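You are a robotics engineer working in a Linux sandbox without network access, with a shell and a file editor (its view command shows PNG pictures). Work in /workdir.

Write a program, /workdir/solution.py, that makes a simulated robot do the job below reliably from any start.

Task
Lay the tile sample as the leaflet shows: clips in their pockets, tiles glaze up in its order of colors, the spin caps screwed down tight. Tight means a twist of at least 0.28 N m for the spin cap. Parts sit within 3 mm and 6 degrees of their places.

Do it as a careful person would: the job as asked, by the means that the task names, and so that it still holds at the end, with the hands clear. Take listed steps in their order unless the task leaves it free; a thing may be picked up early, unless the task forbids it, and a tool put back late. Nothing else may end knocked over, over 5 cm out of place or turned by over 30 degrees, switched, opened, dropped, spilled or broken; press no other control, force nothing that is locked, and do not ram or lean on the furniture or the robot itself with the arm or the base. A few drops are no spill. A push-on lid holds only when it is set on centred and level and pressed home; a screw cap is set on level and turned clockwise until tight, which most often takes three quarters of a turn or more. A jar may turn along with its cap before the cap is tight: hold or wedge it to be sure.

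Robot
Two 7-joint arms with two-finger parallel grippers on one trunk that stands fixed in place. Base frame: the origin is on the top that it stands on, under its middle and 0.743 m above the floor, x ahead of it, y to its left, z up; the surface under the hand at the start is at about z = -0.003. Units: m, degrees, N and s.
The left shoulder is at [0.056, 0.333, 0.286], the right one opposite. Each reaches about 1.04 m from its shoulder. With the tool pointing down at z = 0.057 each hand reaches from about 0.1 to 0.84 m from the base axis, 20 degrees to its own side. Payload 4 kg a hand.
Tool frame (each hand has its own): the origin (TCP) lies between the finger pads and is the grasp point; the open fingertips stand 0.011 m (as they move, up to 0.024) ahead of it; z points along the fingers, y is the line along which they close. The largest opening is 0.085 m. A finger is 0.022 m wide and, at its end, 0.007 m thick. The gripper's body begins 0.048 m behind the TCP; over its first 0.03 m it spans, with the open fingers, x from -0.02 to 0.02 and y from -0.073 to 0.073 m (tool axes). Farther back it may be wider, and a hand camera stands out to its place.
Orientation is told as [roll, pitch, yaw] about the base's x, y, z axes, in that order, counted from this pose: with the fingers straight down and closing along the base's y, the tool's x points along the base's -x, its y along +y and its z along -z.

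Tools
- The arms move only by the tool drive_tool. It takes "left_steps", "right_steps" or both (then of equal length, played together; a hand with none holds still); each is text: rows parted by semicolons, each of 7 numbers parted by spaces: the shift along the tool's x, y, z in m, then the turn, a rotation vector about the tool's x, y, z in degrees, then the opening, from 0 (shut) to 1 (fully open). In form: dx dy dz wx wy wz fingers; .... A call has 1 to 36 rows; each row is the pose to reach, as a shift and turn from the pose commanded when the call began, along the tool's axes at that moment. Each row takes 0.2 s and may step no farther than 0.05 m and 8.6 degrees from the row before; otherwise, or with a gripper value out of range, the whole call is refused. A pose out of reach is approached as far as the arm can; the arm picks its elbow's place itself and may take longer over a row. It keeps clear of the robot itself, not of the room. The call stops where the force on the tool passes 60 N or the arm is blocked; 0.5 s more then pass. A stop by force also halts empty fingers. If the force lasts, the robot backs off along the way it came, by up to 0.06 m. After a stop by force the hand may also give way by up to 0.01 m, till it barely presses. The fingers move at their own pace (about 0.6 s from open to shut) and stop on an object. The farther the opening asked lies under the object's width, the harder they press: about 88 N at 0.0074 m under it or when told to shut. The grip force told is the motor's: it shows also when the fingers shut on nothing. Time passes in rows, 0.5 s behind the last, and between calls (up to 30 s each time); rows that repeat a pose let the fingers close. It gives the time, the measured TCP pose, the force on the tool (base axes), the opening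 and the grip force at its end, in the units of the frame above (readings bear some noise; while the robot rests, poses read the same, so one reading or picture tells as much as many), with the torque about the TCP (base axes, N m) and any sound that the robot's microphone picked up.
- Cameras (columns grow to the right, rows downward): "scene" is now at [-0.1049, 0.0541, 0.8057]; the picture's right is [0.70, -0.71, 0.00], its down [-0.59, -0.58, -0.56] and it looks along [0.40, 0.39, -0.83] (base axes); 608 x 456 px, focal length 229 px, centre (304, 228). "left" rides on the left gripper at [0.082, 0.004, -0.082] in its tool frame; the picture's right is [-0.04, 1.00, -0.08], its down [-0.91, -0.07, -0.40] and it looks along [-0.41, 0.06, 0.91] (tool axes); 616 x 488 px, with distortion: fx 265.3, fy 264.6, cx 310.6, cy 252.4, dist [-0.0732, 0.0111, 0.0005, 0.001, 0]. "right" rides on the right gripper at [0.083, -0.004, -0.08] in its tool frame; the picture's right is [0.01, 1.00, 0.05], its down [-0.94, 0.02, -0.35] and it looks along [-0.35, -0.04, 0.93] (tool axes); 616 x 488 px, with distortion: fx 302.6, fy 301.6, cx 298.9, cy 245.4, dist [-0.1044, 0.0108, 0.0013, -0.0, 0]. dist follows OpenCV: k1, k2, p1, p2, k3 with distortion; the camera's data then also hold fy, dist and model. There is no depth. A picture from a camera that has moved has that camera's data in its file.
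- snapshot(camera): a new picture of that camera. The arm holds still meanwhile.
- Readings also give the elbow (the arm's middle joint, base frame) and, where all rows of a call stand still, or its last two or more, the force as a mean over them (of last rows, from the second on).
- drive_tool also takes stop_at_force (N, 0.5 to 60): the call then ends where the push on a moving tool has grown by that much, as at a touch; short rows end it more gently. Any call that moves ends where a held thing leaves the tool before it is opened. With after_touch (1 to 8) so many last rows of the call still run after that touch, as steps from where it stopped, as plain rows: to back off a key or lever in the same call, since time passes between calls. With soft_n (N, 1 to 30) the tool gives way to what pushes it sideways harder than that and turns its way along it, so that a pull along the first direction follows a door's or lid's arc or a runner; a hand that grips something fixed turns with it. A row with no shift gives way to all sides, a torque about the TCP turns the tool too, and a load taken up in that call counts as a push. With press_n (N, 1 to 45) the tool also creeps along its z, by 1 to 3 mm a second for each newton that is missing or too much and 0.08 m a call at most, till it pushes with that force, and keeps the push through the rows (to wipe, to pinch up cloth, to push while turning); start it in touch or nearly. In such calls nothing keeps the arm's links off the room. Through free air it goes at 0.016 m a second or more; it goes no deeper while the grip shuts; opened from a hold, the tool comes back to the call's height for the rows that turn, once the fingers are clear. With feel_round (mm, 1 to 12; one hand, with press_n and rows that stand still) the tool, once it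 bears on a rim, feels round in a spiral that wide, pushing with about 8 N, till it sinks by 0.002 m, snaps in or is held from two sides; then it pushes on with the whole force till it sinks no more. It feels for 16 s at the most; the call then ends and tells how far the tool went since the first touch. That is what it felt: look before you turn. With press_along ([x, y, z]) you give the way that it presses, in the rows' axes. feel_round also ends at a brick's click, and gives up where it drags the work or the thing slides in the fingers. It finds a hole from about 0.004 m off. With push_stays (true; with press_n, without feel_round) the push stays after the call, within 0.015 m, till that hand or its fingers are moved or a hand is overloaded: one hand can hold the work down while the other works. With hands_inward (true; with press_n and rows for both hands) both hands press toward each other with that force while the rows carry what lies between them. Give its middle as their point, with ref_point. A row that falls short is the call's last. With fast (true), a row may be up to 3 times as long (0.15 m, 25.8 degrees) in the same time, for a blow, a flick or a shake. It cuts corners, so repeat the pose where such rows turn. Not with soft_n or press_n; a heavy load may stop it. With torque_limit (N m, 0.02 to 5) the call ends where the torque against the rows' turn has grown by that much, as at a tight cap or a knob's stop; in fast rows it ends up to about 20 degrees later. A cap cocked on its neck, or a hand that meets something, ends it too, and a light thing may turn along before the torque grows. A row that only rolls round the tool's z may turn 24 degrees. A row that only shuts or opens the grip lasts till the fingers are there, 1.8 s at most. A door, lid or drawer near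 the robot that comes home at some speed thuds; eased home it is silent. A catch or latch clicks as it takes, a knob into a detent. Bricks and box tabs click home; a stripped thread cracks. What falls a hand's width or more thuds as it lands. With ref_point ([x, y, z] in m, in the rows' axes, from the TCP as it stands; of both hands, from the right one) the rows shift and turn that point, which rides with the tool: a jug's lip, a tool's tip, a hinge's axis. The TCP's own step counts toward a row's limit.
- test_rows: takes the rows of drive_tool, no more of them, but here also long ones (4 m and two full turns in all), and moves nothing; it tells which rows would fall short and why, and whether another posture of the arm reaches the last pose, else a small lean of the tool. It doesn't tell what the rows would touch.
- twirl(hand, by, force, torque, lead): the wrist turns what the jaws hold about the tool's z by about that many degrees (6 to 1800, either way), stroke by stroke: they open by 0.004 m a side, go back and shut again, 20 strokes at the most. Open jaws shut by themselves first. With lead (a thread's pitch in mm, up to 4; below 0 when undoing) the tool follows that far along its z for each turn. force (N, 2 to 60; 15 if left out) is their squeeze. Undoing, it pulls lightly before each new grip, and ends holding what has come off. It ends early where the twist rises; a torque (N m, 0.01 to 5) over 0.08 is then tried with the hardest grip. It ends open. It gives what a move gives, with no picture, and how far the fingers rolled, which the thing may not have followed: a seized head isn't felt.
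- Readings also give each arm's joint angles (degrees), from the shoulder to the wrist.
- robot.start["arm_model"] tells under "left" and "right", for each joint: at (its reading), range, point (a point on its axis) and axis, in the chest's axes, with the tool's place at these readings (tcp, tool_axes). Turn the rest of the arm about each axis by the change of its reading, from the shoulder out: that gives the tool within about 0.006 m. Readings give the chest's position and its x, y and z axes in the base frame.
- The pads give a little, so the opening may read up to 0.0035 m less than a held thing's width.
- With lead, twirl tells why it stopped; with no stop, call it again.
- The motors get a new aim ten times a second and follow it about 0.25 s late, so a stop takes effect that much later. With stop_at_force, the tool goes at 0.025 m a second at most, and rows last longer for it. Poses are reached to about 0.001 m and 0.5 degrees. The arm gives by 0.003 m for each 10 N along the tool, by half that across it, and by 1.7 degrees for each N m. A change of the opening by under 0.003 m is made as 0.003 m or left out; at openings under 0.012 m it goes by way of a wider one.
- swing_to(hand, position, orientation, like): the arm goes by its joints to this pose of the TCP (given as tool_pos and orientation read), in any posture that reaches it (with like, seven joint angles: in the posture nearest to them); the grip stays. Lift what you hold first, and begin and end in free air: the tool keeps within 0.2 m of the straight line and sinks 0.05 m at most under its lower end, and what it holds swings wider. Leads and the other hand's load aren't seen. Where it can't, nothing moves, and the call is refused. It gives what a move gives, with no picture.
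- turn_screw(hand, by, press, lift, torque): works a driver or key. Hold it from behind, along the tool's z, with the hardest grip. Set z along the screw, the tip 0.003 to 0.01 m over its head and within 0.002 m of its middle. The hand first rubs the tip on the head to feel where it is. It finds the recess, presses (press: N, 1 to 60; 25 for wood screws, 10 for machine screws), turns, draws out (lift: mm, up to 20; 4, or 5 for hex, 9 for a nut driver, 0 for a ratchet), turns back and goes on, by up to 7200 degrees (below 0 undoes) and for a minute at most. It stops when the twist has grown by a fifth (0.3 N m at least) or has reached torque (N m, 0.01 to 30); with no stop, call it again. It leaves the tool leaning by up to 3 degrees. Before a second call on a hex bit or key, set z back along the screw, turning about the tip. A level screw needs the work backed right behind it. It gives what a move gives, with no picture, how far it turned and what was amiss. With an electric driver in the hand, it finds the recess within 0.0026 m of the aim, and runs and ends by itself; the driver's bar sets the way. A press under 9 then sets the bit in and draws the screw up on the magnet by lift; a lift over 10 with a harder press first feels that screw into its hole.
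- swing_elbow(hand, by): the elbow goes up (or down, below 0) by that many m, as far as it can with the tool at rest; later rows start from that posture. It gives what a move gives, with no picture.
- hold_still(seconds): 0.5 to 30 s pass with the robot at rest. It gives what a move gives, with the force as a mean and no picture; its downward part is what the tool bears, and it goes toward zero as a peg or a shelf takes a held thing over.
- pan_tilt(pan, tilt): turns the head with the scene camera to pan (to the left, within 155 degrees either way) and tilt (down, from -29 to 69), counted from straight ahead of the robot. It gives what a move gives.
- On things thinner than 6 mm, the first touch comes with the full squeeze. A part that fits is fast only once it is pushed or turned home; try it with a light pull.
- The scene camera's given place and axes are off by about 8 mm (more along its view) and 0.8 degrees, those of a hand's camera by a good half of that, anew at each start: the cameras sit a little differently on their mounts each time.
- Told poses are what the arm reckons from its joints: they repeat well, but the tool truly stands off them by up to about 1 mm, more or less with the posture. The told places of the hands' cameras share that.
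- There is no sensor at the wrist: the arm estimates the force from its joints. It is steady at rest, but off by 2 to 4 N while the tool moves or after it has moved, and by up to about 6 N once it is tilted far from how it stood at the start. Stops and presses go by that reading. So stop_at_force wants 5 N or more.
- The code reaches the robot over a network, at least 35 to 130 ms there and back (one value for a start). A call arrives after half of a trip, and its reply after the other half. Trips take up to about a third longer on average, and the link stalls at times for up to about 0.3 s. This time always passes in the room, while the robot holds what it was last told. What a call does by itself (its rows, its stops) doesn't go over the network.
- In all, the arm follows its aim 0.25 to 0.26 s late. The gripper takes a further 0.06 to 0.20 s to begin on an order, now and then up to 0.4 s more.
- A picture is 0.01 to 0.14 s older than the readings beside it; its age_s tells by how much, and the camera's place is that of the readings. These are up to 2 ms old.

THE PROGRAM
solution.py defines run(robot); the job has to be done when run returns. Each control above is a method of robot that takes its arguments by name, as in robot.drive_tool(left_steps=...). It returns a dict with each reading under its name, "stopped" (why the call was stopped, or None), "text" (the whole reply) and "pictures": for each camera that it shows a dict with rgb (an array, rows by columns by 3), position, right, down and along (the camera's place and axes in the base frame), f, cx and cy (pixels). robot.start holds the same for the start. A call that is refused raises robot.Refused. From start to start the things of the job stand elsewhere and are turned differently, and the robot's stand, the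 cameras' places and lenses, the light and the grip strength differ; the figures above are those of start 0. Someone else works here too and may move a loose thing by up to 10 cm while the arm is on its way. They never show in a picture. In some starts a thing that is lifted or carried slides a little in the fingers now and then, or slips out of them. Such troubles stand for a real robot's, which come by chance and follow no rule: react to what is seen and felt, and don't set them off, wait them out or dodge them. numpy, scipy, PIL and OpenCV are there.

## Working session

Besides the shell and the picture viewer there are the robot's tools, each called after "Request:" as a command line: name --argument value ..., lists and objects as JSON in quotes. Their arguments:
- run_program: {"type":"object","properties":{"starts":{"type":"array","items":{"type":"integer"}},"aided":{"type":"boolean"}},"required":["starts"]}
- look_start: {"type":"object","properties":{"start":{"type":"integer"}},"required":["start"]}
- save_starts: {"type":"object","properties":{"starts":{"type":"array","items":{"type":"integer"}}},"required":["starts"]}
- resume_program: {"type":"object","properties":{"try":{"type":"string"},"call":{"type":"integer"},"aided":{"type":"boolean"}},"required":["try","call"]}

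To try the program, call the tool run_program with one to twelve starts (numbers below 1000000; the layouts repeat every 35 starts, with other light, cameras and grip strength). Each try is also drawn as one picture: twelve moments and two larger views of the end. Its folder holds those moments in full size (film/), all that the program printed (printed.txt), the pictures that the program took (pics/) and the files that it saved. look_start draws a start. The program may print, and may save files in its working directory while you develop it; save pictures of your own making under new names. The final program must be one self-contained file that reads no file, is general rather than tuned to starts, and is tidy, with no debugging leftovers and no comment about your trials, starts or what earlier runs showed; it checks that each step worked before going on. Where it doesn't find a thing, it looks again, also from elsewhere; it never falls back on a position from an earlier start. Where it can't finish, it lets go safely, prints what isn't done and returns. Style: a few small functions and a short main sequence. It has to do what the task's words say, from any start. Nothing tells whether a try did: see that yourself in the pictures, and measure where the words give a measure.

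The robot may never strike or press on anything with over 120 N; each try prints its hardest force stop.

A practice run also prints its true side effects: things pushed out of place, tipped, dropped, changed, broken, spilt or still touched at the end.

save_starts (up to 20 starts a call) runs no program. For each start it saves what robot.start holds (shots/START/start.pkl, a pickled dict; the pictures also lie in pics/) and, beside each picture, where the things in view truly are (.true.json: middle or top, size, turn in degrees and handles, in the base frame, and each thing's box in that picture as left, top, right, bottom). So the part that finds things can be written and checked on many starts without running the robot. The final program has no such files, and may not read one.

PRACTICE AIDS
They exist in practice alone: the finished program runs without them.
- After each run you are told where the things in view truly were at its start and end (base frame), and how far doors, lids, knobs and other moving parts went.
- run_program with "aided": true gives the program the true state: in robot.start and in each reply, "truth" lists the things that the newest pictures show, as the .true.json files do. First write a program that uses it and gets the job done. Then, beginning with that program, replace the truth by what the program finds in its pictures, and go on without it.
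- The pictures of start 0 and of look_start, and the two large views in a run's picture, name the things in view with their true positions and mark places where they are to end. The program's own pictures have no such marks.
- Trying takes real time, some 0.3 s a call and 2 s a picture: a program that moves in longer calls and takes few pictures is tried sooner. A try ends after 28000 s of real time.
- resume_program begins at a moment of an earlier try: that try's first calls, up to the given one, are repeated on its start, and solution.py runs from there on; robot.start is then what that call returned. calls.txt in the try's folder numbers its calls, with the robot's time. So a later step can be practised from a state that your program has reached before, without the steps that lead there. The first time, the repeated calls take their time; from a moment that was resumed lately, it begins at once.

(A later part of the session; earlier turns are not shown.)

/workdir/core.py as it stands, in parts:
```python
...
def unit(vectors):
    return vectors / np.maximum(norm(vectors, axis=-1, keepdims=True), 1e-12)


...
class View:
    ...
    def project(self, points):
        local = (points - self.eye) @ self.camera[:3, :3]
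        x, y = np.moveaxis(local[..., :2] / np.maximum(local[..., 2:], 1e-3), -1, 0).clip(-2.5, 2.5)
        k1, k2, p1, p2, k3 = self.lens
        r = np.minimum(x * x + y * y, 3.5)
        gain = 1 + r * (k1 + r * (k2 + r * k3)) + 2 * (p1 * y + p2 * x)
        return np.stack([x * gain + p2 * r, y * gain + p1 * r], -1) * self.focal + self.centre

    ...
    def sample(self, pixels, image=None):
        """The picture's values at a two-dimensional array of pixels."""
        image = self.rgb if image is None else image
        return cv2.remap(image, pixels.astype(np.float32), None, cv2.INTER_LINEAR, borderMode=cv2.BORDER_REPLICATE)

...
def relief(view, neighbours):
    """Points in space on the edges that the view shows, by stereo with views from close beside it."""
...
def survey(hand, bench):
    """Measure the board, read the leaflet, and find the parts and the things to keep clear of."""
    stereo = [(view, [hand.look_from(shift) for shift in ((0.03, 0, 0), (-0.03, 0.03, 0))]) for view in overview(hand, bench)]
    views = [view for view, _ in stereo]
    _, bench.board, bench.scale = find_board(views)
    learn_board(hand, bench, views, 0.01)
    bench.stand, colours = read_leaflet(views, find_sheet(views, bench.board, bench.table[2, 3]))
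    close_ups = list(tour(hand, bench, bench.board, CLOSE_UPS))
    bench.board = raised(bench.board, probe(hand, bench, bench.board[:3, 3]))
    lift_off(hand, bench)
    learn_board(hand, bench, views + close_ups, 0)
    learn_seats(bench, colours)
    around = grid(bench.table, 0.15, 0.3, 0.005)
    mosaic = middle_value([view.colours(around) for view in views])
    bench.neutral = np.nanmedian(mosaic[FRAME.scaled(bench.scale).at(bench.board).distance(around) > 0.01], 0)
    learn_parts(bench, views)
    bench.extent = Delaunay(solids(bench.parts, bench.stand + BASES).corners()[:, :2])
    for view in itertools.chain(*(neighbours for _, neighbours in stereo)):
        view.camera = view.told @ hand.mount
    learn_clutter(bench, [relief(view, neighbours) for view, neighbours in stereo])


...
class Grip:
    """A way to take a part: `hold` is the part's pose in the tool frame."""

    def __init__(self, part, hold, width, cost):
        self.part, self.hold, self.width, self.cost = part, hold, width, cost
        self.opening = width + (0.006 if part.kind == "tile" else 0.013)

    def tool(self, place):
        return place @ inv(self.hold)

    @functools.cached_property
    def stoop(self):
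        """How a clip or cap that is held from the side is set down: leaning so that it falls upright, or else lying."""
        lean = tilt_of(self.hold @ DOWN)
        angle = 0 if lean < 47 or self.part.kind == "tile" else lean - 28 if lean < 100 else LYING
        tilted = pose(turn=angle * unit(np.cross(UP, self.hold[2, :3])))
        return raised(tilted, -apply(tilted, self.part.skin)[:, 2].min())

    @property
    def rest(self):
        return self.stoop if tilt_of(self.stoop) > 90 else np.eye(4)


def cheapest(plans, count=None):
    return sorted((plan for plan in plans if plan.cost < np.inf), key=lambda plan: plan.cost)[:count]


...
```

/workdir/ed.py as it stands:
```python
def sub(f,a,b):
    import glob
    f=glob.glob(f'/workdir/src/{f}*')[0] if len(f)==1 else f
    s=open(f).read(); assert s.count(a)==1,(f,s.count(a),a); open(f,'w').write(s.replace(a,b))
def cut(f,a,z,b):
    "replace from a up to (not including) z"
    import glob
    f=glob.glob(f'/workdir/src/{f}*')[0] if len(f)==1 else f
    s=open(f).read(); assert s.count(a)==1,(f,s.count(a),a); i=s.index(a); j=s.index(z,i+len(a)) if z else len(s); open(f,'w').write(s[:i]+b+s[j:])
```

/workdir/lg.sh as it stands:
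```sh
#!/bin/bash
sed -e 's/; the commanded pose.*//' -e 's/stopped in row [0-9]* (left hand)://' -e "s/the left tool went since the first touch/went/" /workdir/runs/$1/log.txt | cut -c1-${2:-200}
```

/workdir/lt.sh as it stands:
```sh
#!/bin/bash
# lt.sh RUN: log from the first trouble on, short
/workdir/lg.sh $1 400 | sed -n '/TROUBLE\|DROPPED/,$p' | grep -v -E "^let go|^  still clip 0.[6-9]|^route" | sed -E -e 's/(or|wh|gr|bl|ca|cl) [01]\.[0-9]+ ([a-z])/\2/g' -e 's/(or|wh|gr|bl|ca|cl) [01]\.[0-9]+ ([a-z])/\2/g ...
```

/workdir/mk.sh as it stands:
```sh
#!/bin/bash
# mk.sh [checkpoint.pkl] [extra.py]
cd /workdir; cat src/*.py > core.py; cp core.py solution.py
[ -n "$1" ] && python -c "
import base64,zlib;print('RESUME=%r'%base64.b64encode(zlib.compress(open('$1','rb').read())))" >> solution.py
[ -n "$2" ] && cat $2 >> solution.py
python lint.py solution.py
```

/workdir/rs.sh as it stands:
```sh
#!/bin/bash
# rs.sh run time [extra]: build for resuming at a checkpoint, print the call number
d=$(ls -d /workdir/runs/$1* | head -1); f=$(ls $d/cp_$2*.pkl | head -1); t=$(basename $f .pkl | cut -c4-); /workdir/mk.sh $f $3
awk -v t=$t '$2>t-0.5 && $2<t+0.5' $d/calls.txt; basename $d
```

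```bash
cd /workdir && ls runs/038_start36/ | grep cp_ | tr '\n' ' '; ./lt.sh 038_start36 | head -8
```

```text
cp_189.80.pkl cp_259.80.pkl cp_262.60.pkl cp_313.10.pkl cp_316.60.pkl cp_364.80.pkl cp_368.20.pkl cp_408.20.pkl cp_435.70.pkl cp_528.40.pkl cp_553.00.pkl cp_603.40.pkl cp_692.20.pkl cp_714.10.pkl cp_768.40.pkl cp_836.00.pkl cp_861.00.pkl cp_911.70.pkl TROUBLE the held thing left the tool
 still clip 0.47 [-0.4 0.4 0.0 -0.1 0.0 0.8]
parts wh 0.79 [367.3 37.2 7.6 -1.1 0.9 94.3] ca 0.92
 AFTER clip 0.82 [-0.4 0.2 -0.6 0.1 0.0 0.6]
PLAN fetch white tile STAGE 0.1 3.0 w 0.0 pitch 0 [-42.9 418.3 41.8 -42.8 -0.8 -1.0] [-47.2 392.2 41.7 -38.5 -0.8 -1.1] 554.0
 seen white tile 1.0 [-0.3 -0.3 1.9 -0.0 0.1 -0.1]
 seen white tile 1.0 [-0.1 0.1 0.2 -0.0 0.1 -0.0]
PLAN fetch white tile final 0.4 1.0 w 0.051 pitch 15 [-53.7 460.0 35.9 -32.1 7.3 11.6] [-50.3 484.9 42.7 -39.2 9.5 11.6] 604.3
```

```bash
cd /workdir && ./rs.sh 038_start36 553
```

```text
465 553.0 s hold_still
466 553.1 s snapshot
038_start36
```

Request:
resume_program --try "038_start36" --call 466 --aided true

```text
start 36: the program ran to its end; ended at 1714 s after 805 calls; force stops 0; side effects: none; picture: runs/041_start36/film.png
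truly, at the start (base frame, m): green sample tile middle [0.384, 0.255, -0.003], turned 86.0 degrees; white sample tile middle [0.452, 0.252, -0.003], turned -93.0 degrees; orange sample tile middle [0.308, 0.288, -0.003], turned -103.0 degrees; blue sample tile middle [0.063, 0.171, -0.003], turned 5.0 degrees; leveling clip middle [0.171, 0.028, 0.015], turned -64.0 degrees; leveling clip middle [0.26, -0.115, 0.015], turned -64.0 degrees; leveling clip middle [0.286, -0.21, 0.015], turned 90.0 degrees; spin cap middle [0.374, -0.107, 0.005], turned 172.0 degrees; spin cap middle [0.446, -0.137, 0.005], turned 150.0 degrees; spin cap middle [0.146, -0.188, 0.005], turned -119.0 degrees; gooseneck spout middle [0.455, -0.361, 0.099], turned -180.0 degrees; tile leaflet middle [0.61, 0.041, 0.132], turned -90.0 degrees; soap pump middle [0.352, -0.394, 0.037], turned -160.0 degrees
truly, at the end (base frame, m): green sample tile middle [0.425, 0.04, 0.012], turned 90.0 degrees; white sample tile middle [0.37, 0.04, 0.012], turned -88.0 degrees; orange sample tile middle [0.314, 0.039, 0.012], turned 90.0 degrees; blue sample tile middle [0.259, 0.039, 0.012], turned -90.0 degrees; leveling clip middle [0.342, -0.002, 0.028], turned -92.0 degrees; leveling clip middle [0.396, 0.081, 0.028], turned -92.0 degrees; leveling clip middle [0.286, 0.08, 0.028], turned 89.0 degrees; spin cap middle [0.342, -0.002, 0.03], turned -79.0 degrees; spin cap middle [0.286, 0.08, 0.03], turned -100.0 degrees; spin cap middle [0.396, 0.081, 0.03], turned 30.0 degrees; tile leaflet middle [0.61, 0.041, 0.132], turned -90.0 degrees; bonnet nut middle [0.292, -0.526, 0.0], turned -61.0 degrees; red valve cartridge middle [0.23, -0.417, 0.031], turned -90.0 degrees; blue valve cartridge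 middle [0.29, -0.416, 0.031], turned -90.0 degrees; soap pump middle [0.352, -0.394, 0.037], turned -160.0 degrees; gooseneck spout middle [0.455, -0.361, 0.099], turned -180.0 degrees
The tile sample is laid and the caps are tight.
```

```bash
cd /workdir && cp -r src src_v36 && cat src/c_view.py src/d_board.py; cat t47.py; nproc; free -m
```

```text
# ---------------------------------------------------------------- pictures and outline fitting

class View:
    """A picture with its camera. `cover` is the shape of the fingers in front of it."""

    def __init__(self, picture, mount=np.eye(4), cover=Shape()):
        self.rgb = cv2.GaussianBlur(np.asarray(picture["rgb"], np.float32), (0, 0), 0.7)
        axes = np.column_stack([picture[key] for key in ("right", "down", "along")])
        self.told = pose(picture["position"], Rotation.from_matrix(axes).as_rotvec(degrees=True))
        self.camera = self.told @ mount
        self.cover = cover + BASES
        self.focal = np.array([picture["f"], picture.get("fy", picture["f"])])
        self.centre = np.array([picture["cx"], picture["cy"]]) - 0.5
        self.lens = np.array(picture.get("dist", np.zeros(5)), float)
        self.clear = np.float32(~self.silhouette(self.cover, 6))

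    @property
    def eye(self):
        return self.camera[:3, 3]

    def project(self, points):
        local = (points - self.eye) @ self.camera[:3, :3]
        x, y = np.moveaxis(local[..., :2] / np.maximum(local[..., 2:], 1e-3), -1, 0).clip(-2.5, 2.5)
        k1, k2, p1, p2, k3 = self.lens
        r = np.minimum(x * x + y * y, 3.5)
        gain = 1 + r * (k1 + r * (k2 + r * k3)) + 2 * (p1 * y + p2 * x)
        return np.stack([x * gain + p2 * r, y * gain + p1 * r], -1) * self.focal + self.centre

    def rays(self, pixels):
        plain = cv2.undistortPoints(((pixels - self.centre) / self.focal).reshape(-1, 1, 2), np.eye(3), self.lens)
        return np.insert(plain.reshape(pixels.shape), 2, 1, axis=-1) @ self.camera[:3, :3].T

    def holds(self, pixels, border=4):
        return ((pixels >= border) & (pixels < np.array(self.rgb.shape[1::-1]) - 1 - border)).all(-1)

    def sample(self, pixels, image=None):
        """The picture's values at a two-dimensional array of pixels."""
        image = self.rgb if image is None else image
        return cv2.remap(image, pixels.astype(np.float32), None, cv2.INTER_LINEAR, borderMode=cv2.BORDER_REPLICATE)

    def colours(self, points, image=None):
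        """The picture's values at a grid of points; NaN where it does not show them."""
        pixels = self.project(points)
        values = self.sample(pixels, image)
        values[~self.holds(pixels) | (self.sample(pixels, self.clear) < 1)] = np.nan
        return values

    def silhouette(self, shape, grow=0):
        mask = np.zeros(self.rgb.shape[:2], np.uint8)
        for _, corners in shape.solids:
            points = np.linspace(*np.split(corners, 2), 12).reshape(-1, 3)
            points = points[unit(points - self.eye) @ self.camera[:3, 2] > 0.4]
            if len(points):
                cv2.fillConvexPoly(mask, cv2.convexHull(np.int32(self.project(points) * 16)), 1, shift=4)
        return cv2.dilate(mask, np.ones((2 * grow + 1, 2 * grow + 1))) > 0


def outline(view, shape, place, others):
    """The edge points that show against their background: in the shape's frame, as pixels, and their normals."""
    solid = shape.at(place)
    points, along, face, other_face = np.moveaxis(solid.edges, 1, 0)
    sight = unit(view.eye - points)
    keep = np.flatnonzero(((sight * face).sum(1) * (sight * other_face).sum(1) < 0) & view.holds(view.project(points)))
    behind = points - 0.1 * sight * (norm(face + other_face, axis=1, keepdims=True) > 0.1)
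    keep = keep[~solid.hides(view.eye, behind[keep], -1e-4) & ~view.cover.hides(view.eye, points[keep], 0.0015)
                & ~others.hides(view.eye, points[keep], 0.001)]
    pixels = view.project(points[keep])
    normals = unit(view.project(points[keep] + 1e-4 * along[keep]) - pixels)[:, ::-1] * (1, -1)
    outward = view.project(points[keep] + 1e-4 * (face + other_face)[keep]) - pixels
    return shape.edges[keep, 0], pixels, normals * np.where((outward * normals).sum(1) < 0, -1, 1)[:, None]


def match_edges(view, shape, place, others, reach):
    """Shift the whole outline onto the picture's edges, then find the step in colour next to each of its
    points. Gives points, pixels, normals and weights."""
    points, pixels, normals = outline(view, shape, place, others)
    if len(points) == 0:
        return points, pixels, normals, np.zeros(0)
    offsets = np.arange(-reach - 1, reach + 1.1, 0.25)
    profile = view.sample(pixels[:, None] + offsets[:, None] * normals[:, None])
    slope = 4 * ndimage.gaussian_filter1d(profile, 2, axis=1, order=1, mode="nearest")
    sharp = norm(slope - 0.6 * slope.mean(-1, keepdims=True), axis=-1)
    peak = (sharp[:, 1:-1] > sharp[:, :-2]) & (sharp[:, 1:-1] >= sharp[:, 2:])
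    shifts = grid(np.eye(4), reach, reach, reach / 8)[..., :2].reshape(-1, 2)
    moves = normals @ shifts[norm(shifts, axis=1) <= reach].T
    support = np.take_along_axis(np.minimum(sharp, 12), np.int32(4 * (moves - offsets[0]) + 0.5), 1)
    common = moves[:, (support * (1 - 0.25 * (moves / reach) ** 2)).sum(0).argmax(), None]
    best = (peak * sharp[:, 1:-1] * np.exp(-((offsets[1:-1] - common) / (1 + reach / 3)) ** 2)).argmax(1) + 1
    before, here, after = (sharp[np.arange(len(best)), best + k] for k in (-1, 0, 1))
    found = offsets[best] + np.clip(0.125 * (after - before) / np.maximum(2 * here - before - after, 1e-6), -0.2, 0.2)
    return points, pixels + found[:, None] * normals, normals, np.clip(here / 5 - 0.4, 0, 1)


def misfit(view, matches, place):
    points, pixels, normals, weights = matches
    return ((view.project(apply(place, points)) - pixels) * normals).sum(1) * weights


def fit(views, shape, place, freedom, others=Shape(), reaches=(8, 5, 3, 2)):
    """Refine a pose until the shape's outline lies on the pictures' edges. `freedom` tells how far it is
    expected to be off along and about its own axes. Gives the pose and the share of the outline that fits."""
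    def moved(step):
        return place @ pose(*np.split(step * freedom, 2))

    def errors(step):
        return np.concatenate([misfit(view, match, moved(step)) for view, match in zip(views, matches)])

    step = np.zeros(6)
    for reach in reaches:
        matches = [match_edges(view, shape, moved(step), others, reach) for view in views]
        step = robust_solve(errors, step, reach / 4)
    return moved(step), share_fitted(errors(step), matches)


def share_fitted(errors, matches):
    weights = np.concatenate([match[3] for match in matches])
    return ((abs(errors) < 1.3 * weights) & (weights > 0.3)).sum() / max(len(weights), 12)


def robust_solve(errors, step, tolerance):
    """Least squares that ignores errors far over the tolerance and holds each unknown loosely near zero."""
    for _ in range(2):
        error = errors(step)
        slope = np.column_stack([(errors(step + 1e-3 * axis) - error) * 1e3 for axis in np.eye(len(step))])
        change = np.zeros(len(step))
        for _ in range(4):
            weighted = slope.T / (1 + ((error + slope @ change) / tolerance) ** 2)
            change = -np.linalg.solve(weighted @ slope + np.eye(len(step)), weighted @ error + step)
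        step = step + change
    return step


# ---------------------------------------------------------------- the board and the leaflet

def middle_value(stack, share=0.5):
    """The quantile over the first axis, leaving out NaN."""
    count = np.isfinite(stack).sum(0, keepdims=True)
    return np.take_along_axis(np.sort(stack, 0), np.int32(np.maximum(count - 1, 0) * share), 0)[0]


def unlikeness(colour):
    """How far a colour, taken relative to the table's, lies from each of the glazes."""
    hue, saturation, value = np.vstack([cv2.cvtColor(np.float32([[colour]]), cv2.COLOR_RGB2HSV)[0], *GLAZES.values()]).T
    tint, light = saturation * np.exp(1j * np.radians(hue)), 0.4 * np.log(value + 0.01)
    return np.nan_to_num(np.hypot(abs(tint[1:] - tint[0]), light[1:] - light[0]), nan=1)


def find_board(views):
    """Match the pattern of the wooden rails and pockets. Gives the score, the pose and the scale."""
    step = 0.004
    points = grid(pose((0.35, 0.2, 0.012)), 0.45, 0.8, step)
    colour = np.log(np.nan_to_num(middle_value([view.colours(points) for view in views])) + 10)
    wood = np.minimum(cv2.morphologyEx(1.5 * colour[..., 0] - colour[..., 2], cv2.MORPH_TOPHAT, np.ones((11, 11))), 0.4)
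    wood[::2] += 0.01
    found = []
    for yaw, scale in itertools.product(range(-24, 25, 2), np.arange(0.88, 1.13, 0.03)):
        local = grid(pose(-0.005 * UP, -yaw * UP), 0.17, 0.17, step) / scale
        frame, bed, hollows = (np.clip(0.5 - shape.distance(local) / step, 0, 1) for shape in (FRAME, BED, HOLLOWS))
        score = cv2.matchTemplate(wood, np.float32(frame - bed + hollows), cv2.TM_CCOEFF_NORMED,
                                  mask=np.float32(FRAME.distance(local) < 0.01))
        at = np.add(np.unravel_index(score.argmax(), score.shape), len(local) // 2)
        found.append((score.max(), pose(points[tuple(at)], yaw * UP), scale))
    return max(found, key=lambda entry: entry[0])


def calibrate(views, board, scale, mount, height_doubt):
    """Solve for the board's pose, the kit's scale and how the camera truly sits, all at once.
    Gives them with the share of the board's lines that fit."""
    freedom = np.array([0.01, 0.01, height_doubt, 0.05, 0.05, 2] + [0.005] * 3 + [0.5] * 3 + [0.03])

    def unpack(step):
        shift, turn, slip, twist, growth = np.split(step * freedom, [3, 6, 9, 12])
        for view in views:
            view.camera = view.told @ mount @ pose(slip, twist)
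        return board @ pose(shift, turn), scale + growth[0], mount @ pose(slip, twist)

    def errors(step):
        place, size, _ = unpack(step)
        stretched = place @ np.diag([size / matched_size] * 3 + [1])
        return np.concatenate([misfit(view, match, stretched) for view, match in zip(views, matches)])

    step = np.zeros(13)
    for reach in (14, 10, 6, 4, 3, 2, 2):
        matched_place, matched_size, _ = unpack(step)
        matches = [match_edges(view, BOARD_LINES.scaled(matched_size), matched_place, Shape(), reach) for view in views]
        step = robust_solve(errors, step, reach / 4)
    return *unpack(step), share_fitted(errors(step), matches)


def find_sheet(views, board, table):
    """The leaning plane behind the board in which the pictures agree on the print.
    Its x runs down the sheet, its y to the reader's right, and its origin is on the table."""
    def plane(distance, yaw, lean):
        foot = apply(board, (distance / 100, 0, table - board[2, 3]))
        return pose(foot) @ turned(heading(board[:, 0]) + 180 + 3 * yaw) @ pose(turn=(0, 60 + 3 * lean, 0))

    def discord(numbers, step):
        points = grid(plane(*numbers) @ pose((-0.11, 0, 0)), 0.1, 0.15, step)
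        greys = [np.log(view.colours(points).sum(-1) + 60) for view in views]
        prints = np.array([cv2.GaussianBlur(grey, (3, 3), 1) - cv2.GaussianBlur(grey, (9, 9), 4) for grey in greys]).clip(-0.2, 0.2)
        power = np.nansum(prints ** 2, 0)
        return (power - np.nansum(prints, 0) ** 2).sum() / ((power * (np.isfinite(prints).sum(0) - 1)).sum() + 1)

    best = min(itertools.product(np.arange(12, 32, 0.8), range(-4, 5), [0]), key=lambda n: discord(n, 0.008))
    best = minimize(discord, best, (0.003,), "Nelder-Mead",
                    options=dict(initial_simplex=best + 0.5 * np.eye(4, 3), xatol=0.02, fatol=0.001))
    return plane(*best.x)


def read_leaflet(views, sheet):
    """The space that the leaflet takes up, and the tile colours in its plan from above, far to near."""
    step = 0.0015
    points = grid(sheet @ pose((-0.1, 0, 0)), 0.1, 0.45, step)
    page = np.nan_to_num(middle_value([view.colours(points) for view in views], 0.7))
    light = np.log(page.min(-1) + 20)
    ink = ndimage.binary_fill_holes(cv2.morphologyEx(light, cv2.MORPH_BLACKHAT, np.ones((1, 91))) > 0.4)
    _, _, blobs, _ = cv2.connectedComponentsWithStats(np.uint8(ndimage.binary_opening(ink, np.ones((17, 17)))))
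    plans = [(x, y, w, h) for x, y, w, h, area in blobs[1:] if area > 0.9 * w * h and 35 < w < 85 and 1.2 < h / w < 1.5]
    if len(plans) != 1:
        raise Trouble("the leaflet's plan cannot be read")
    x, y, w, h = plans[0]
    rows = [round(y + h * (0.5 - slot / 0.2444)) for slot, _ in SLOTS]
    paper = np.median(page[y:y + h, x + w + 3:x + w + 12], (0, 1))
    stripes = [np.median(page[row - 2:row + 3, x + w // 7:x + w - w // 7], (0, 1)) for row in rows]
    _, order = linear_sum_assignment([unlikeness(2 * stripe / paper) for stripe in stripes])
    rise = ndimage.gaussian_filter1d(np.quantile(light[30:-6], 0.8, axis=0), 2, order=1)
    across = (np.arange(len(rise)) - x) / w
    left, right = (rise * (abs(across + 3.8) < 0.35)).argmax(), (rise * (abs(across - 1.6) < 0.2)).argmin()
    width = (right - left) * step
    section = np.array([(0, 0), (-0.73, 0), (-0.23, -0.41)]) * width
    stand = prism(section, -width / 2, width / 2, 1).at(sheet @ pose((0, (left + right) * step / 2 - 0.45, 0), (90, 0, 0)))
    return stand, [list(GLAZES)[k] for k in order]


from rp import *
import resource,cProfile,pstats
r=Run('038_start68'); ns=[n for n,t in r.snaps]; print(len(ns))
V=[r.view(n) for n in ns]; views=V[:36:3]; close=V[36:]
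_,B,s=find_board(views); B,s,M,q=calibrate(views,B,s,np.eye(4),.01); B=raised(B,0.013-B[2,3]); B,s,M,q=calibrate(views+close,B,s,M,0); print(q,d6(B),s)
b=Bench(); b.board,b.scale=B,s; b.stand,cols=read_leaflet(views,find_sheet(views,B,b.table[2,3])); learn_seats(b,cols)
around = grid(b.table, 0.15, 0.3, 0.005); mosaic = middle_value([view.colours(around) for view in views])
b.neutral = np.nanmedian(mosaic[FRAME.scaled(s).at(B).distance(around) > 0.01], 0); print(b.neutral,resource.getrusage(0).ru_maxrss/1e3)
cProfile.run('learn_parts(b,views)','prof'); pstats.Stats('prof').sort_stats('cumtime').print_stats(14)
print([(p.name,round(p.score,2)) for p in b.parts],resource.getrusage(0).ru_maxrss/1e3)
t0=time.time(); C=[relief(V[i],V[i+1:i+3]) for i in range(0,36,3)]; learn_clutter(b,C); print(time.time()-t0,resource.getrusage(0).ru_maxrss/1e3)
2
               total        used        free      shared  buff/cache   available
Mem:            3983         351        3632          13         242        3632
Swap:              0           0           0
```

```bash
cd /workdir && python - <<'E'
from ed import *
sub('c','''        self.rgb = cv2.GaussianBlur(np.asarray(picture["rgb"], np.float32), (0, 0), 0.7)
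''','''        self.picture = picture
''')
sub('c','''        self.clear = np.float32(~self.silhouette(self.cover, 6))
''','''
    @functools.cached_property
    def rgb(self):
        return cv2.GaussianBlur(np.asarray(self.picture["rgb"], np.float32), (0, 0), 0.7)

    @functools.cached_property
    def covered(self):
        """The pixels that show the robot itself."""
        mask = np.zeros(self.rgb.shape[:2], np.uint8)
        for _, corners in self.cover.solids:
            points = np.linspace(*np.split(corners, 2), 12).reshape(-1, 3)
            points = points[unit(points - self.eye) @ self.camera[:3, 2] > 0.4]
            if len(points):
                cv2.fillConvexPoly(mask, cv2.convexHull(np.int32(self.project(points) * 16)), 255, shift=4)
        return cv2.dilate(mask, np.ones((13, 13)))
''')
sub('c','(self.sample(pixels, self.clear) < 1)','(self.sample(pixels, self.covered) > 0)')
cut('c','''
    def silhouette''','''

def outline''','')
E
grep -n "silhouette\|\.clear" src/*.py; ./mk.sh; sed -i 's/print_stats(14)/print_stats(1)/' t47.py; python t47.py | grep -v "^$"
```

```text
44
1.0 [329.22 364.13  13.    -0.04   0.05   2.08] 1.0121649041166128
[172.8  145.25 141.99] 263.248
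Tue Jan  5 17:31:22 2027    prof
         28990782 function calls (28685586 primitive calls) in 72.562 seconds
   Ordered by: cumulative time
   List reduced from 281 to 1 due to restriction <1>
   ncalls  tottime  percall  cumtime  percall filename:lineno(function)
        1    0.000    0.000   72.562   72.562 {built-in method builtins.exec}
[('orange tile', np.float64(1.0)), ('white tile', np.float64(1.0)), ('green tile', np.float64(1.0)), ('blue tile', np.float64(1.0)), ('clip', np.float64(0.79)), ('clip', np.float64(0.77)), ('clip', np.float64(0.76)), ('cap', np.float64(0.95)), ('cap', np.float64(0.93)), ('cap', np.float64(0.91))] 346.948
17.535492181777954 494.448
```

```bash
cd /workdir && python - <<'E'
from ed import *
sub('g','[relief(view, neighbours) for view, neighbours in stereo]','[relief(*stereo.pop()) for _ in views]')
E
./mk.sh; cat lint.py | head -30
```

```text
import sys,dis,builtins,ast,types,runpy
f=sys.argv[1]; src=open(f).read(); g=runpy.run_path(f); used=set()
def walk(c):
    for i in dis.get_instructions(c):
        if i.opname in('LOAD_GLOBAL','LOAD_NAME'):
            used.add(i.argval)
            if i.opname=='LOAD_GLOBAL' and i.argval not in g and not hasattr(builtins,i.argval): print('UNDEFINED',i.argval,'in',c.co_name)
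    for k in c.co_consts:
        if isinstance(k,types.CodeType): walk(k)
walk(compile(src,f,'exec'))
un=[n for n in g if not n.startswith('__') and n not in used and n!='run']
if un: print('unused',un)
import inspect
T=ast.parse(src)
for n in ast.walk(T):
    if isinstance(n,ast.Call) and not any(isinstance(a,ast.Starred) for a in n.args):
        fn=None;extra=0
        if isinstance(n.func,ast.Name) and isinstance(g.get(n.func.id),(types.FunctionType,type)): fn=g[n.func.id]
        elif isinstance(n.func,ast.Attribute) and isinstance(n.func.value,ast.Name) and n.func.value.id in('hand','bench','view','grip'):
            fn=getattr(g[n.func.value.id.title()],n.func.attr,None); extra=1
            if fn is None: print('NO METHOD',n.func.attr,n.lineno)
        if fn:
            try: inspect.signature(fn).bind(*[0]*(len(n.args)+extra),**{k.arg:0 for k in n.keywords if k.arg})
            except TypeError as e: print('CALL',ast.unparse(n)[:60],n.lineno,e)
            except ValueError: pass
```

Request:
run_program --starts '[105,108,114,121,126,135,138,124]'

```text
start 105: the program ran to its end; ended at 1918 s after 1284 calls; force stops 0; side effects: none; picture: runs/042_start105/film.png
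truly, at the start (base frame, m): green sample tile middle [0.208, 0.692, 0.002], turned -88.0 degrees; white sample tile middle [-0.005, 0.583, 0.002], turned -177.0 degrees; orange sample tile middle [0.372, 0.689, 0.002], turned -95.0 degrees; blue sample tile middle [0.295, 0.692, 0.002], turned -98.0 degrees; leveling clip middle [0.386, 0.299, 0.022], turned -160.0 degrees; leveling clip middle [-0.007, 0.4, 0.022], turned 52.0 degrees; leveling clip middle [0.199, 0.234, 0.022], turned 102.0 degrees; spin cap middle [0.191, 0.097, 0.011], turned -142.0 degrees; spin cap middle [0.263, 0.219, 0.011], turned -19.0 degrees; spin cap middle [0.329, 0.234, 0.011], turned 97.0 degrees; gooseneck spout middle [0.412, 0.052, 0.104], turned -175.0 degrees; soap pump middle [0.313, 0.01, 0.042], turned -155.0 degrees; blue valve cartridge middle [0.252, -0.016, 0.036], turned -85.0 degrees; red valve cartridge middle [0.193, -0.021, 0.036], turned -85.0 degrees; bonnet nut middle [0.228, -0.095, 0.005], turned -92.0 degrees
truly, at the end (base frame, m): green sample tile middle [0.355, 0.45, 0.018], turned -85.0 degrees; white sample tile middle [0.297, 0.444, 0.018], turned 96.0 degrees; orange sample tile middle [0.24, 0.44, 0.018], turned -85.0 degrees; blue sample tile middle [0.182, 0.435, 0.018], turned -85.0 degrees; leveling clip middle [0.323, 0.49, 0.035], turned -88.0 degrees; leveling clip middle [0.207, 0.48, 0.035], turned -88.0 degrees; leveling clip middle [0.272, 0.399, 0.035], turned -88.0 degrees; spin cap middle [0.272, 0.399, 0.037], turned 127.0 degrees; spin cap middle [0.207, 0.48, 0.037], turned -137.0 degrees; spin cap middle [0.323, 0.49, 0.037], turned -13.0 degrees; tile leaflet middle [0.536, 0.465, 0.137], turned -85.0 degrees; spout ring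 middle [0.254, -0.558, 0.007], turned -85.0 degrees; trim bell middle [0.343, -0.55, 0.014], turned -85.0 degrees
Looking again, as the clip is not where it was.
The tile sample is laid and the caps are tight.

start 108: the program ran to its end; ended at 1860 s after 1279 calls; force stops 0; side effects: none; picture: runs/042_start108/film.png
truly, at the start (base frame, m): green sample tile middle [0.31, 0.638, 0.001], turned -101.0 degrees; white sample tile middle [0.417, 0.589, 0.001], turned -76.0 degrees; orange sample tile middle [0.146, 0.565, 0.001], turned 0.0 degrees; blue sample tile middle [0.05, 0.452, 0.001], turned 9.0 degrees; leveling clip middle [0.116, 0.263, 0.02], turned -164.0 degrees; leveling clip middle [0.19, 0.213, 0.02], turned 90.0 degrees; leveling clip middle [0.182, 0.305, 0.02], turned -155.0 degrees; spin cap middle [0.307, 0.151, 0.01], turned 142.0 degrees; spin cap middle [0.317, 0.211, 0.01], turned 120.0 degrees; spin cap middle [0.463, 0.143, 0.01], turned 59.0 degrees; gooseneck spout middle [0.473, -0.004, 0.103], turned -175.0 degrees; soap pump middle [0.374, -0.046, 0.041], turned -155.0 degrees; blue valve cartridge middle [0.314, -0.072, 0.035], turned -85.0 degrees; red valve cartridge middle [0.254, -0.078, 0.035], turned -85.0 degrees; bonnet nut middle [0.226, -0.188, 0.004], turned -59.0 degrees
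truly, at the end (base frame, m): green sample tile middle [0.412, 0.394, 0.016], turned -85.0 degrees; white sample tile middle [0.356, 0.388, 0.016], turned 96.0 degrees; orange sample tile middle [0.301, 0.383, 0.016], turned 93.0 degrees; blue sample tile middle [0.244, 0.379, 0.016], turned 95.0 degrees; leveling clip middle [0.268, 0.422, 0.033], turned -87.0 degrees; leveling clip middle [0.38, 0.432, 0.033], turned -87.0 degrees; leveling clip middle [0.332, 0.344, 0.033], turned 92.0 degrees; spin cap middle [0.332, 0.344, 0.035], turned 102.0 degrees; spin cap middle [0.38, 0.432, 0.035], turned 83.0 degrees; spin cap middle [0.268, 0.422, 0.035], turned -110.0 degrees; tile leaflet middle [0.601, 0.393, 0.135], turned -86.0 degrees; spout ring middle [0.318, -0.614, 0.006], turned -85.0 degrees; trim bell middle [0.407, -0.606, 0.013], turned -85.0 degrees
Looking again, as stopped in row 5 (left hand): the held thing left the tool; the commanded pose is now the measured one.
Looking again, as stopped in row 8 (left hand): the held thing left the tool; the commanded pose is now the measured one.
The tile sample is laid and the caps are tight.

start 114: the program ran to its end; ended at 1812 s after 1259 calls; force stops 0; side effects: none; picture: runs/042_start114/film.png
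truly, at the start (base frame, m): green sample tile middle [0.276, 0.598, 0.005], turned -82.0 degrees; white sample tile middle [0.069, 0.55, 0.005], turned -138.0 degrees; orange sample tile middle [0.349, 0.597, 0.005], turned 94.0 degrees; blue sample tile middle [0.436, 0.618, 0.005], turned 93.0 degrees; leveling clip middle [0.274, 0.143, 0.023], turned 19.0 degrees; leveling clip middle [0.183, 0.476, 0.023], turned -56.0 degrees; leveling clip middle [0.218, 0.228, 0.023], turned 161.0 degrees; spin cap middle [0.047, 0.234, 0.013], turned 109.0 degrees; spin cap middle [0.412, 0.166, 0.013], turned -21.0 degrees; spin cap middle [0.182, 0.113, 0.013], turned -44.0 degrees; gooseneck spout middle [0.436, -0.042, 0.107], turned -179.0 degrees; soap pump middle [0.334, -0.076, 0.044], turned -159.0 degrees; blue valve cartridge middle [0.272, -0.098, 0.038], turned -89.0 degrees; red valve cartridge middle [0.212, -0.099, 0.038], turned -89.0 degrees; tile leaflet middle [0.59, 0.36, 0.138], turned -89.0 degrees; bonnet nut middle [0.262, -0.233, 0.007], turned -49.0 degrees
truly, at the end (base frame, m): green sample tile middle [0.404, 0.358, 0.019], turned -89.0 degrees; white sample tile middle [0.349, 0.358, 0.019], turned -88.0 degrees; orange sample tile middle [0.293, 0.357, 0.019], turned 89.0 degrees; blue sample tile middle [0.239, 0.357, 0.019], turned 91.0 degrees; leveling clip middle [0.376, 0.399, 0.035], turned 88.0 degrees; leveling clip middle [0.323, 0.316, 0.035], turned 90.0 degrees; leveling clip middle [0.266, 0.398, 0.035], turned -90.0 degrees; spin cap middle [0.266, 0.398, 0.038], turned -110.0 degrees; spin cap middle [0.376, 0.399, 0.038], turned 11.0 degrees; spin cap middle [0.323, 0.316, 0.038], turned 11.0 degrees; tile leaflet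 middle [0.59, 0.36, 0.138], turned -89.0 degrees; spout ring middle [0.233, -0.639, 0.009], turned -89.0 degrees; trim bell middle [0.323, -0.638, 0.016], turned -89.0 degrees; trim bell middle [0.413, -0.637, 0.016], turned -89.0 degrees
Looking again, as stopped in row 6 (left hand): the held thing left the tool; the commanded pose is now the measured one.
The tile sample is laid and the caps are tight.

start 121: the program ran to its end; ended at 1611 s after 1152 calls; force stops 0; side effects: none; picture: runs/042_start121/film.png
truly, at the start (base frame, m): green sample tile middle [0.5, 0.583, -0.001], turned -93.0 degrees; white sample tile middle [0.351, 0.562, -0.001], turned -101.0 degrees; orange sample tile middle [0.16, 0.588, -0.001], turned 75.0 degrees; blue sample tile middle [0.429, 0.584, -0.001], turned -91.0 degrees; leveling clip middle [0.206, 0.354, 0.017], turned 163.0 degrees; leveling clip middle [0.143, 0.297, 0.017], turned 139.0 degrees; leveling clip middle [0.193, 0.146, 0.017], turned -76.0 degrees; spin cap middle [0.457, 0.068, 0.007], turned -26.0 degrees; spin cap middle [0.385, 0.203, 0.007], turned -77.0 degrees; spin cap middle [0.162, 0.237, 0.007], turned -134.0 degrees; gooseneck spout middle [0.438, -0.062, 0.102], turned 175.0 degrees; soap pump middle [0.333, -0.086, 0.039], turned -165.0 degrees; blue valve cartridge middle [0.269, -0.102, 0.033], turned -95.0 degrees; red valve cartridge middle [0.209, -0.097, 0.033], turned -95.0 degrees; bonnet nut middle [0.233, -0.201, 0.002], turned -112.0 degrees; tile leaflet middle [0.63, 0.324, 0.131], turned -95.0 degrees
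truly, at the end (base frame, m): green sample tile middle [0.441, 0.341, 0.014], turned -95.0 degrees; white sample tile middle [0.389, 0.345, 0.014], turned -93.0 degrees; orange sample tile middle [0.336, 0.349, 0.014], turned 84.0 degrees; blue sample tile middle [0.283, 0.354, 0.014], turned -95.0 degrees; leveling clip middle [0.314, 0.39, 0.029], turned -97.0 degrees; leveling clip middle [0.418, 0.381, 0.029], turned 83.0 degrees; spin cap middle [0.359, 0.308, 0.031], turned -58.0 degrees; spin cap middle [0.418, 0.381, 0.031], turned 3.0 degrees; spin cap middle [0.314, 0.39, 0.031], turned -25.0 degrees; tile leaflet middle [0.63, 0.324, 0.131], turned -95.0 degrees; trim bell middle [0.268, -0.644, 0.01], turned -95.0 degrees; spout ring middle [0.179, -0.636, 0.005], turned -95.0 degrees; trim bell middle [0.358, -0.651, 0.01], turned -95.0 degrees
The tile sample is laid and the caps are tight.

start 126: the program ran to its end; ended at 1366 s after 784 calls; force stops 1, the hardest at 66 N; side effects: none; picture: runs/042_start126/film.png
truly, at the start (base frame, m): green sample tile middle [0.305, 0.595, 0.002], turned -88.0 degrees; white sample tile middle [0.385, 0.583, 0.002], turned 85.0 degrees; orange sample tile middle [0.158, 0.531, 0.002], turned -109.0 degrees; blue sample tile middle [0.459, 0.616, 0.002], turned 82.0 degrees; leveling clip middle [0.323, 0.039, 0.021], turned 13.0 degrees; leveling clip middle [0.482, 0.336, 0.021], turned 0.0 degrees; leveling clip middle [0.347, 0.192, 0.021], turned -9.0 degrees; spin cap middle [0.156, 0.27, 0.01], turned -91.0 degrees; spin cap middle [0.245, 0.041, 0.01], turned 87.0 degrees; spin cap middle [0.212, 0.169, 0.01], turned -115.0 degrees; gooseneck spout middle [0.457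, -0.031, 0.104], turned -179.0 degrees; soap pump middle [0.355, -0.066, 0.042], turned -159.0 degrees; blue valve cartridge middle [0.293, -0.089, 0.036], turned -89.0 degrees; red valve cartridge middle [0.233, -0.09, 0.036], turned -89.0 degrees; tile leaflet middle [0.607, 0.373, 0.137], turned -89.0 degrees; bonnet nut middle [0.217, -0.222, 0.005], turned -32.0 degrees
truly, at the end (base frame, m): green sample tile middle [0.305, 0.595, 0.002], turned -88.0 degrees; white sample tile middle [0.385, 0.583, 0.002], turned 85.0 degrees; orange sample tile middle [0.158, 0.531, 0.002], turned -109.0 degrees; blue sample tile middle [0.459, 0.616, 0.002], turned 82.0 degrees; leveling clip middle [0.366, -0.026, 0.021], turned 5.0 degrees; leveling clip middle [0.339, 0.326, 0.033], turned -89.0 degrees; leveling clip middle [0.393, 0.411, 0.033], turned 92.0 degrees; spin cap middle [0.156, 0.27, 0.01], turned -91.0 degrees; spin cap middle [0.245, 0.041, 0.01], turned 87.0 degrees; spin cap middle [0.212, 0.169, 0.01], turned -115.0 degrees; tile leaflet middle [0.607, 0.373, 0.137], turned -89.0 degrees; spout ring middle [0.26, -0.63, 0.006], turned -89.0 degrees; trim bell middle [0.35, -0.628, 0.013], turned -89.0 degrees
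Looking again, as stopped in row 7 (left hand): the held thing left the tool; the commanded pose is now the measured one.
Looking again, as stopped in row 7 (left hand): the held thing left the tool; the commanded pose is now the measured one.
Looking again, as the clip is not where it was.
Looking again, as stopped in row 15 (left hand): the held thing left the tool; the commanded pose is now the measured one.
Looking again, as stopped in row 7 (left hand): the held thing left the tool; the commanded pose is now the measured one.
Looking again, as the clip is not where it was.
Looking again, as stopped in row 1 (left hand): the force on the tool passed its limit at 66 N (the readings are from after the stop); the commanded pose is now the measured one.
Looking again, as the clip is not where it was.
Not in place: clip, green tile, white tile, orange tile, blue tile, cap, cap, cap

start 135: the program ran to its end; ended at 1653 s after 1236 calls; force stops 0; side effects: none; picture: runs/042_start135/film.png
truly, at the start (base frame, m): green sample tile middle [0.558, 0.688, 0.002], turned 162.0 degrees; white sample tile middle [0.26, 0.614, 0.002], turned -139.0 degrees; orange sample tile middle [0.059, 0.629, 0.002], turned -151.0 degrees; blue sample tile middle [0.409, 0.643, 0.002], turned -85.0 degrees; leveling clip middle [0.076, 0.185, 0.019], turned -102.0 degrees; leveling clip middle [0.196, 0.3, 0.019], turned 144.0 degrees; spin cap middle [0.372, 0.229, 0.009], turned -16.0 degrees; spin cap middle [0.289, 0.3, 0.009], turned -58.0 degrees; spin cap middle [0.365, 0.092, 0.009], turned -107.0 degrees; gooseneck spout middle [0.425, 0.003, 0.104], turned 177.0 degrees; soap pump middle [0.32, -0.024, 0.042], turned -163.0 degrees;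 blue valve cartridge middle [0.257, -0.042, 0.036], turned -93.0 degrees; tile leaflet middle [0.583, 0.399, 0.121], turned -94.0 degrees; red valve cartridge middle [0.197, -0.039, 0.036], turned -93.0 degrees; bonnet nut middle [0.187, -0.137, 0.005], turned -94.0 degrees
truly, at the end (base frame, m): green sample tile middle [0.413, 0.405, 0.015], turned -93.0 degrees; white sample tile middle [0.362, 0.408, 0.015], turned -93.0 degrees; orange sample tile middle [0.309, 0.411, 0.015], turned -95.0 degrees; blue sample tile middle [0.259, 0.414, 0.015], turned -93.0 degrees; leveling clip middle [0.287, 0.45, 0.03], turned -96.0 degrees; leveling clip middle [0.335, 0.371, 0.03], turned 87.0 degrees; leveling clip middle [0.389, 0.445, 0.03], turned -96.0 degrees; spin cap middle [0.389, 0.445, 0.033], turned 120.0 degrees; spin cap middle [0.335, 0.371, 0.033], turned 147.0 degrees; spin cap middle [0.287, 0.45, 0.033], turned 180.0 degrees; tile leaflet middle [0.583, 0.399, 0.121], turned -94.0 degrees; trim bell middle [0.274, -0.584, 0.013], turned -93.0 degrees; spout ring middle [0.184, -0.579, 0.007], turned -93.0 degrees; trim bell middle [0.363, -0.588, 0.013], turned -93.0 degrees
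The tile sample is laid and the caps are tight.

start 138: the program ran to its end; ended at 1586 s after 1121 calls; force stops 0; side effects: none; picture: runs/042_start138/film.png
truly, at the start (base frame, m): green sample tile middle [0.362, 0.617, 0.004], turned -82.0 degrees; white sample tile middle [0.285, 0.549, 0.004], turned 98.0 degrees; orange sample tile middle [0.134, 0.569, 0.004], turned -80.0 degrees; blue sample tile middle [0.449, 0.584, 0.004], turned 89.0 degrees; leveling clip middle [0.209, 0.219, 0.022], turned -121.0 degrees; leveling clip middle [0.311, 0.143, 0.022], turned 120.0 degrees; leveling clip middle [0.284, 0.237, 0.022], turned 19.0 degrees; spin cap middle [0.36, 0.252, 0.012], turned -22.0 degrees; spin cap middle [0.105, 0.242, 0.012], turned 44.0 degrees; spin cap middle [0.283, 0.039, 0.012], turned -45.0 degrees; gooseneck spout middle [0.454, -0.032, 0.106], turned -178.0 degrees; soap pump middle [0.353, -0.069, 0.043], turned -158.0 degrees; tile leaflet middle [0.595, 0.367, 0.131], turned -88.0 degrees; blue valve cartridge middle [0.291, -0.092, 0.037], turned -88.0 degrees; red valve cartridge middle [0.231, -0.094, 0.037], turned -88.0 degrees; bonnet nut middle [0.186, -0.195, 0.006], turned -135.0 degrees
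truly, at the end (base frame, m): green sample tile middle [0.411, 0.368, 0.018], turned -88.0 degrees; white sample tile middle [0.357, 0.366, 0.018], turned 93.0 degrees; orange sample tile middle [0.303, 0.363, 0.018], turned -89.0 degrees; blue sample tile middle [0.248, 0.361, 0.018], turned 92.0 degrees; leveling clip middle [0.274, 0.403, 0.034], turned -90.0 degrees; leveling clip middle [0.383, 0.407, 0.034], turned -90.0 degrees; spin cap middle [0.332, 0.323, 0.037], turned -32.0 degrees; spin cap middle [0.274, 0.403, 0.037], turned 35.0 degrees; spin cap middle [0.383, 0.407, 0.037], turned -79.0 degrees; tile leaflet middle [0.595, 0.367, 0.131], turned -88.0 degrees; spout ring middle [0.266, -0.633, 0.008], turned -88.0 degrees; trim bell middle [0.356, -0.63, 0.015], turned -88.0 degrees
The tile sample is laid and the caps are tight.

start 124: the program ran to its end; ended at 1761 s after 1265 calls; force stops 0; side effects: none; picture: runs/042_start124/film.png
truly, at the start (base frame, m): green sample tile middle [0.424, 0.39, 0.0], turned -74.0 degrees; white sample tile middle [0.332, 0.332, 0.0], turned -88.0 degrees; orange sample tile middle [0.244, 0.362, 0.0], turned 97.0 degrees; blue sample tile middle [0.1, 0.187, 0.0], turned -111.0 degrees; leveling clip middle [0.199, -0.012, 0.017], turned 115.0 degrees; leveling clip middle [0.091, -0.05, 0.017], turned -79.0 degrees; leveling clip middle [0.405, -0.155, 0.017], turned 147.0 degrees; spin cap middle [0.287, -0.102, 0.007], turned 18.0 degrees; spin cap middle [0.105, -0.148, 0.007], turned 165.0 degrees; spin cap middle [0.21, -0.076, 0.007], turned 110.0 degrees; gooseneck spout middle [0.466, -0.274, 0.103], turned -175.0 degrees; tile leaflet middle [0.601, 0.071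, 0.127], turned -84.0 degrees; soap pump middle [0.367, -0.315, 0.04], turned -155.0 degrees; blue valve cartridge middle [0.306, -0.342, 0.034], turned -85.0 degrees
truly, at the end (base frame, m): green sample tile middle [0.4, 0.123, 0.013], turned -85.0 degrees; white sample tile middle [0.35, 0.119, 0.013], turned -84.0 degrees; orange sample tile middle [0.3, 0.115, 0.013], turned -86.0 degrees; blue sample tile middle [0.249, 0.111, 0.013], turned -85.0 degrees; leveling clip middle [0.371, 0.157, 0.028], turned 92.0 degrees; leveling clip middle [0.328, 0.079, 0.028], turned -88.0 degrees; leveling clip middle [0.272, 0.149, 0.028], turned 91.0 degrees; spin cap middle [0.272, 0.149, 0.03], turned -69.0 degrees; spin cap middle [0.371, 0.157, 0.03], turned 115.0 degrees; spin cap middle [0.328, 0.079, 0.03], turned 34.0 degrees; tile leaflet middle [0.601, 0.071, 0.127], turned -84.0 degrees; bonnet nut middle [0.318, -0.443, 0.003], turned -77.0 degrees
The tile sample is laid and the caps are tight.
```

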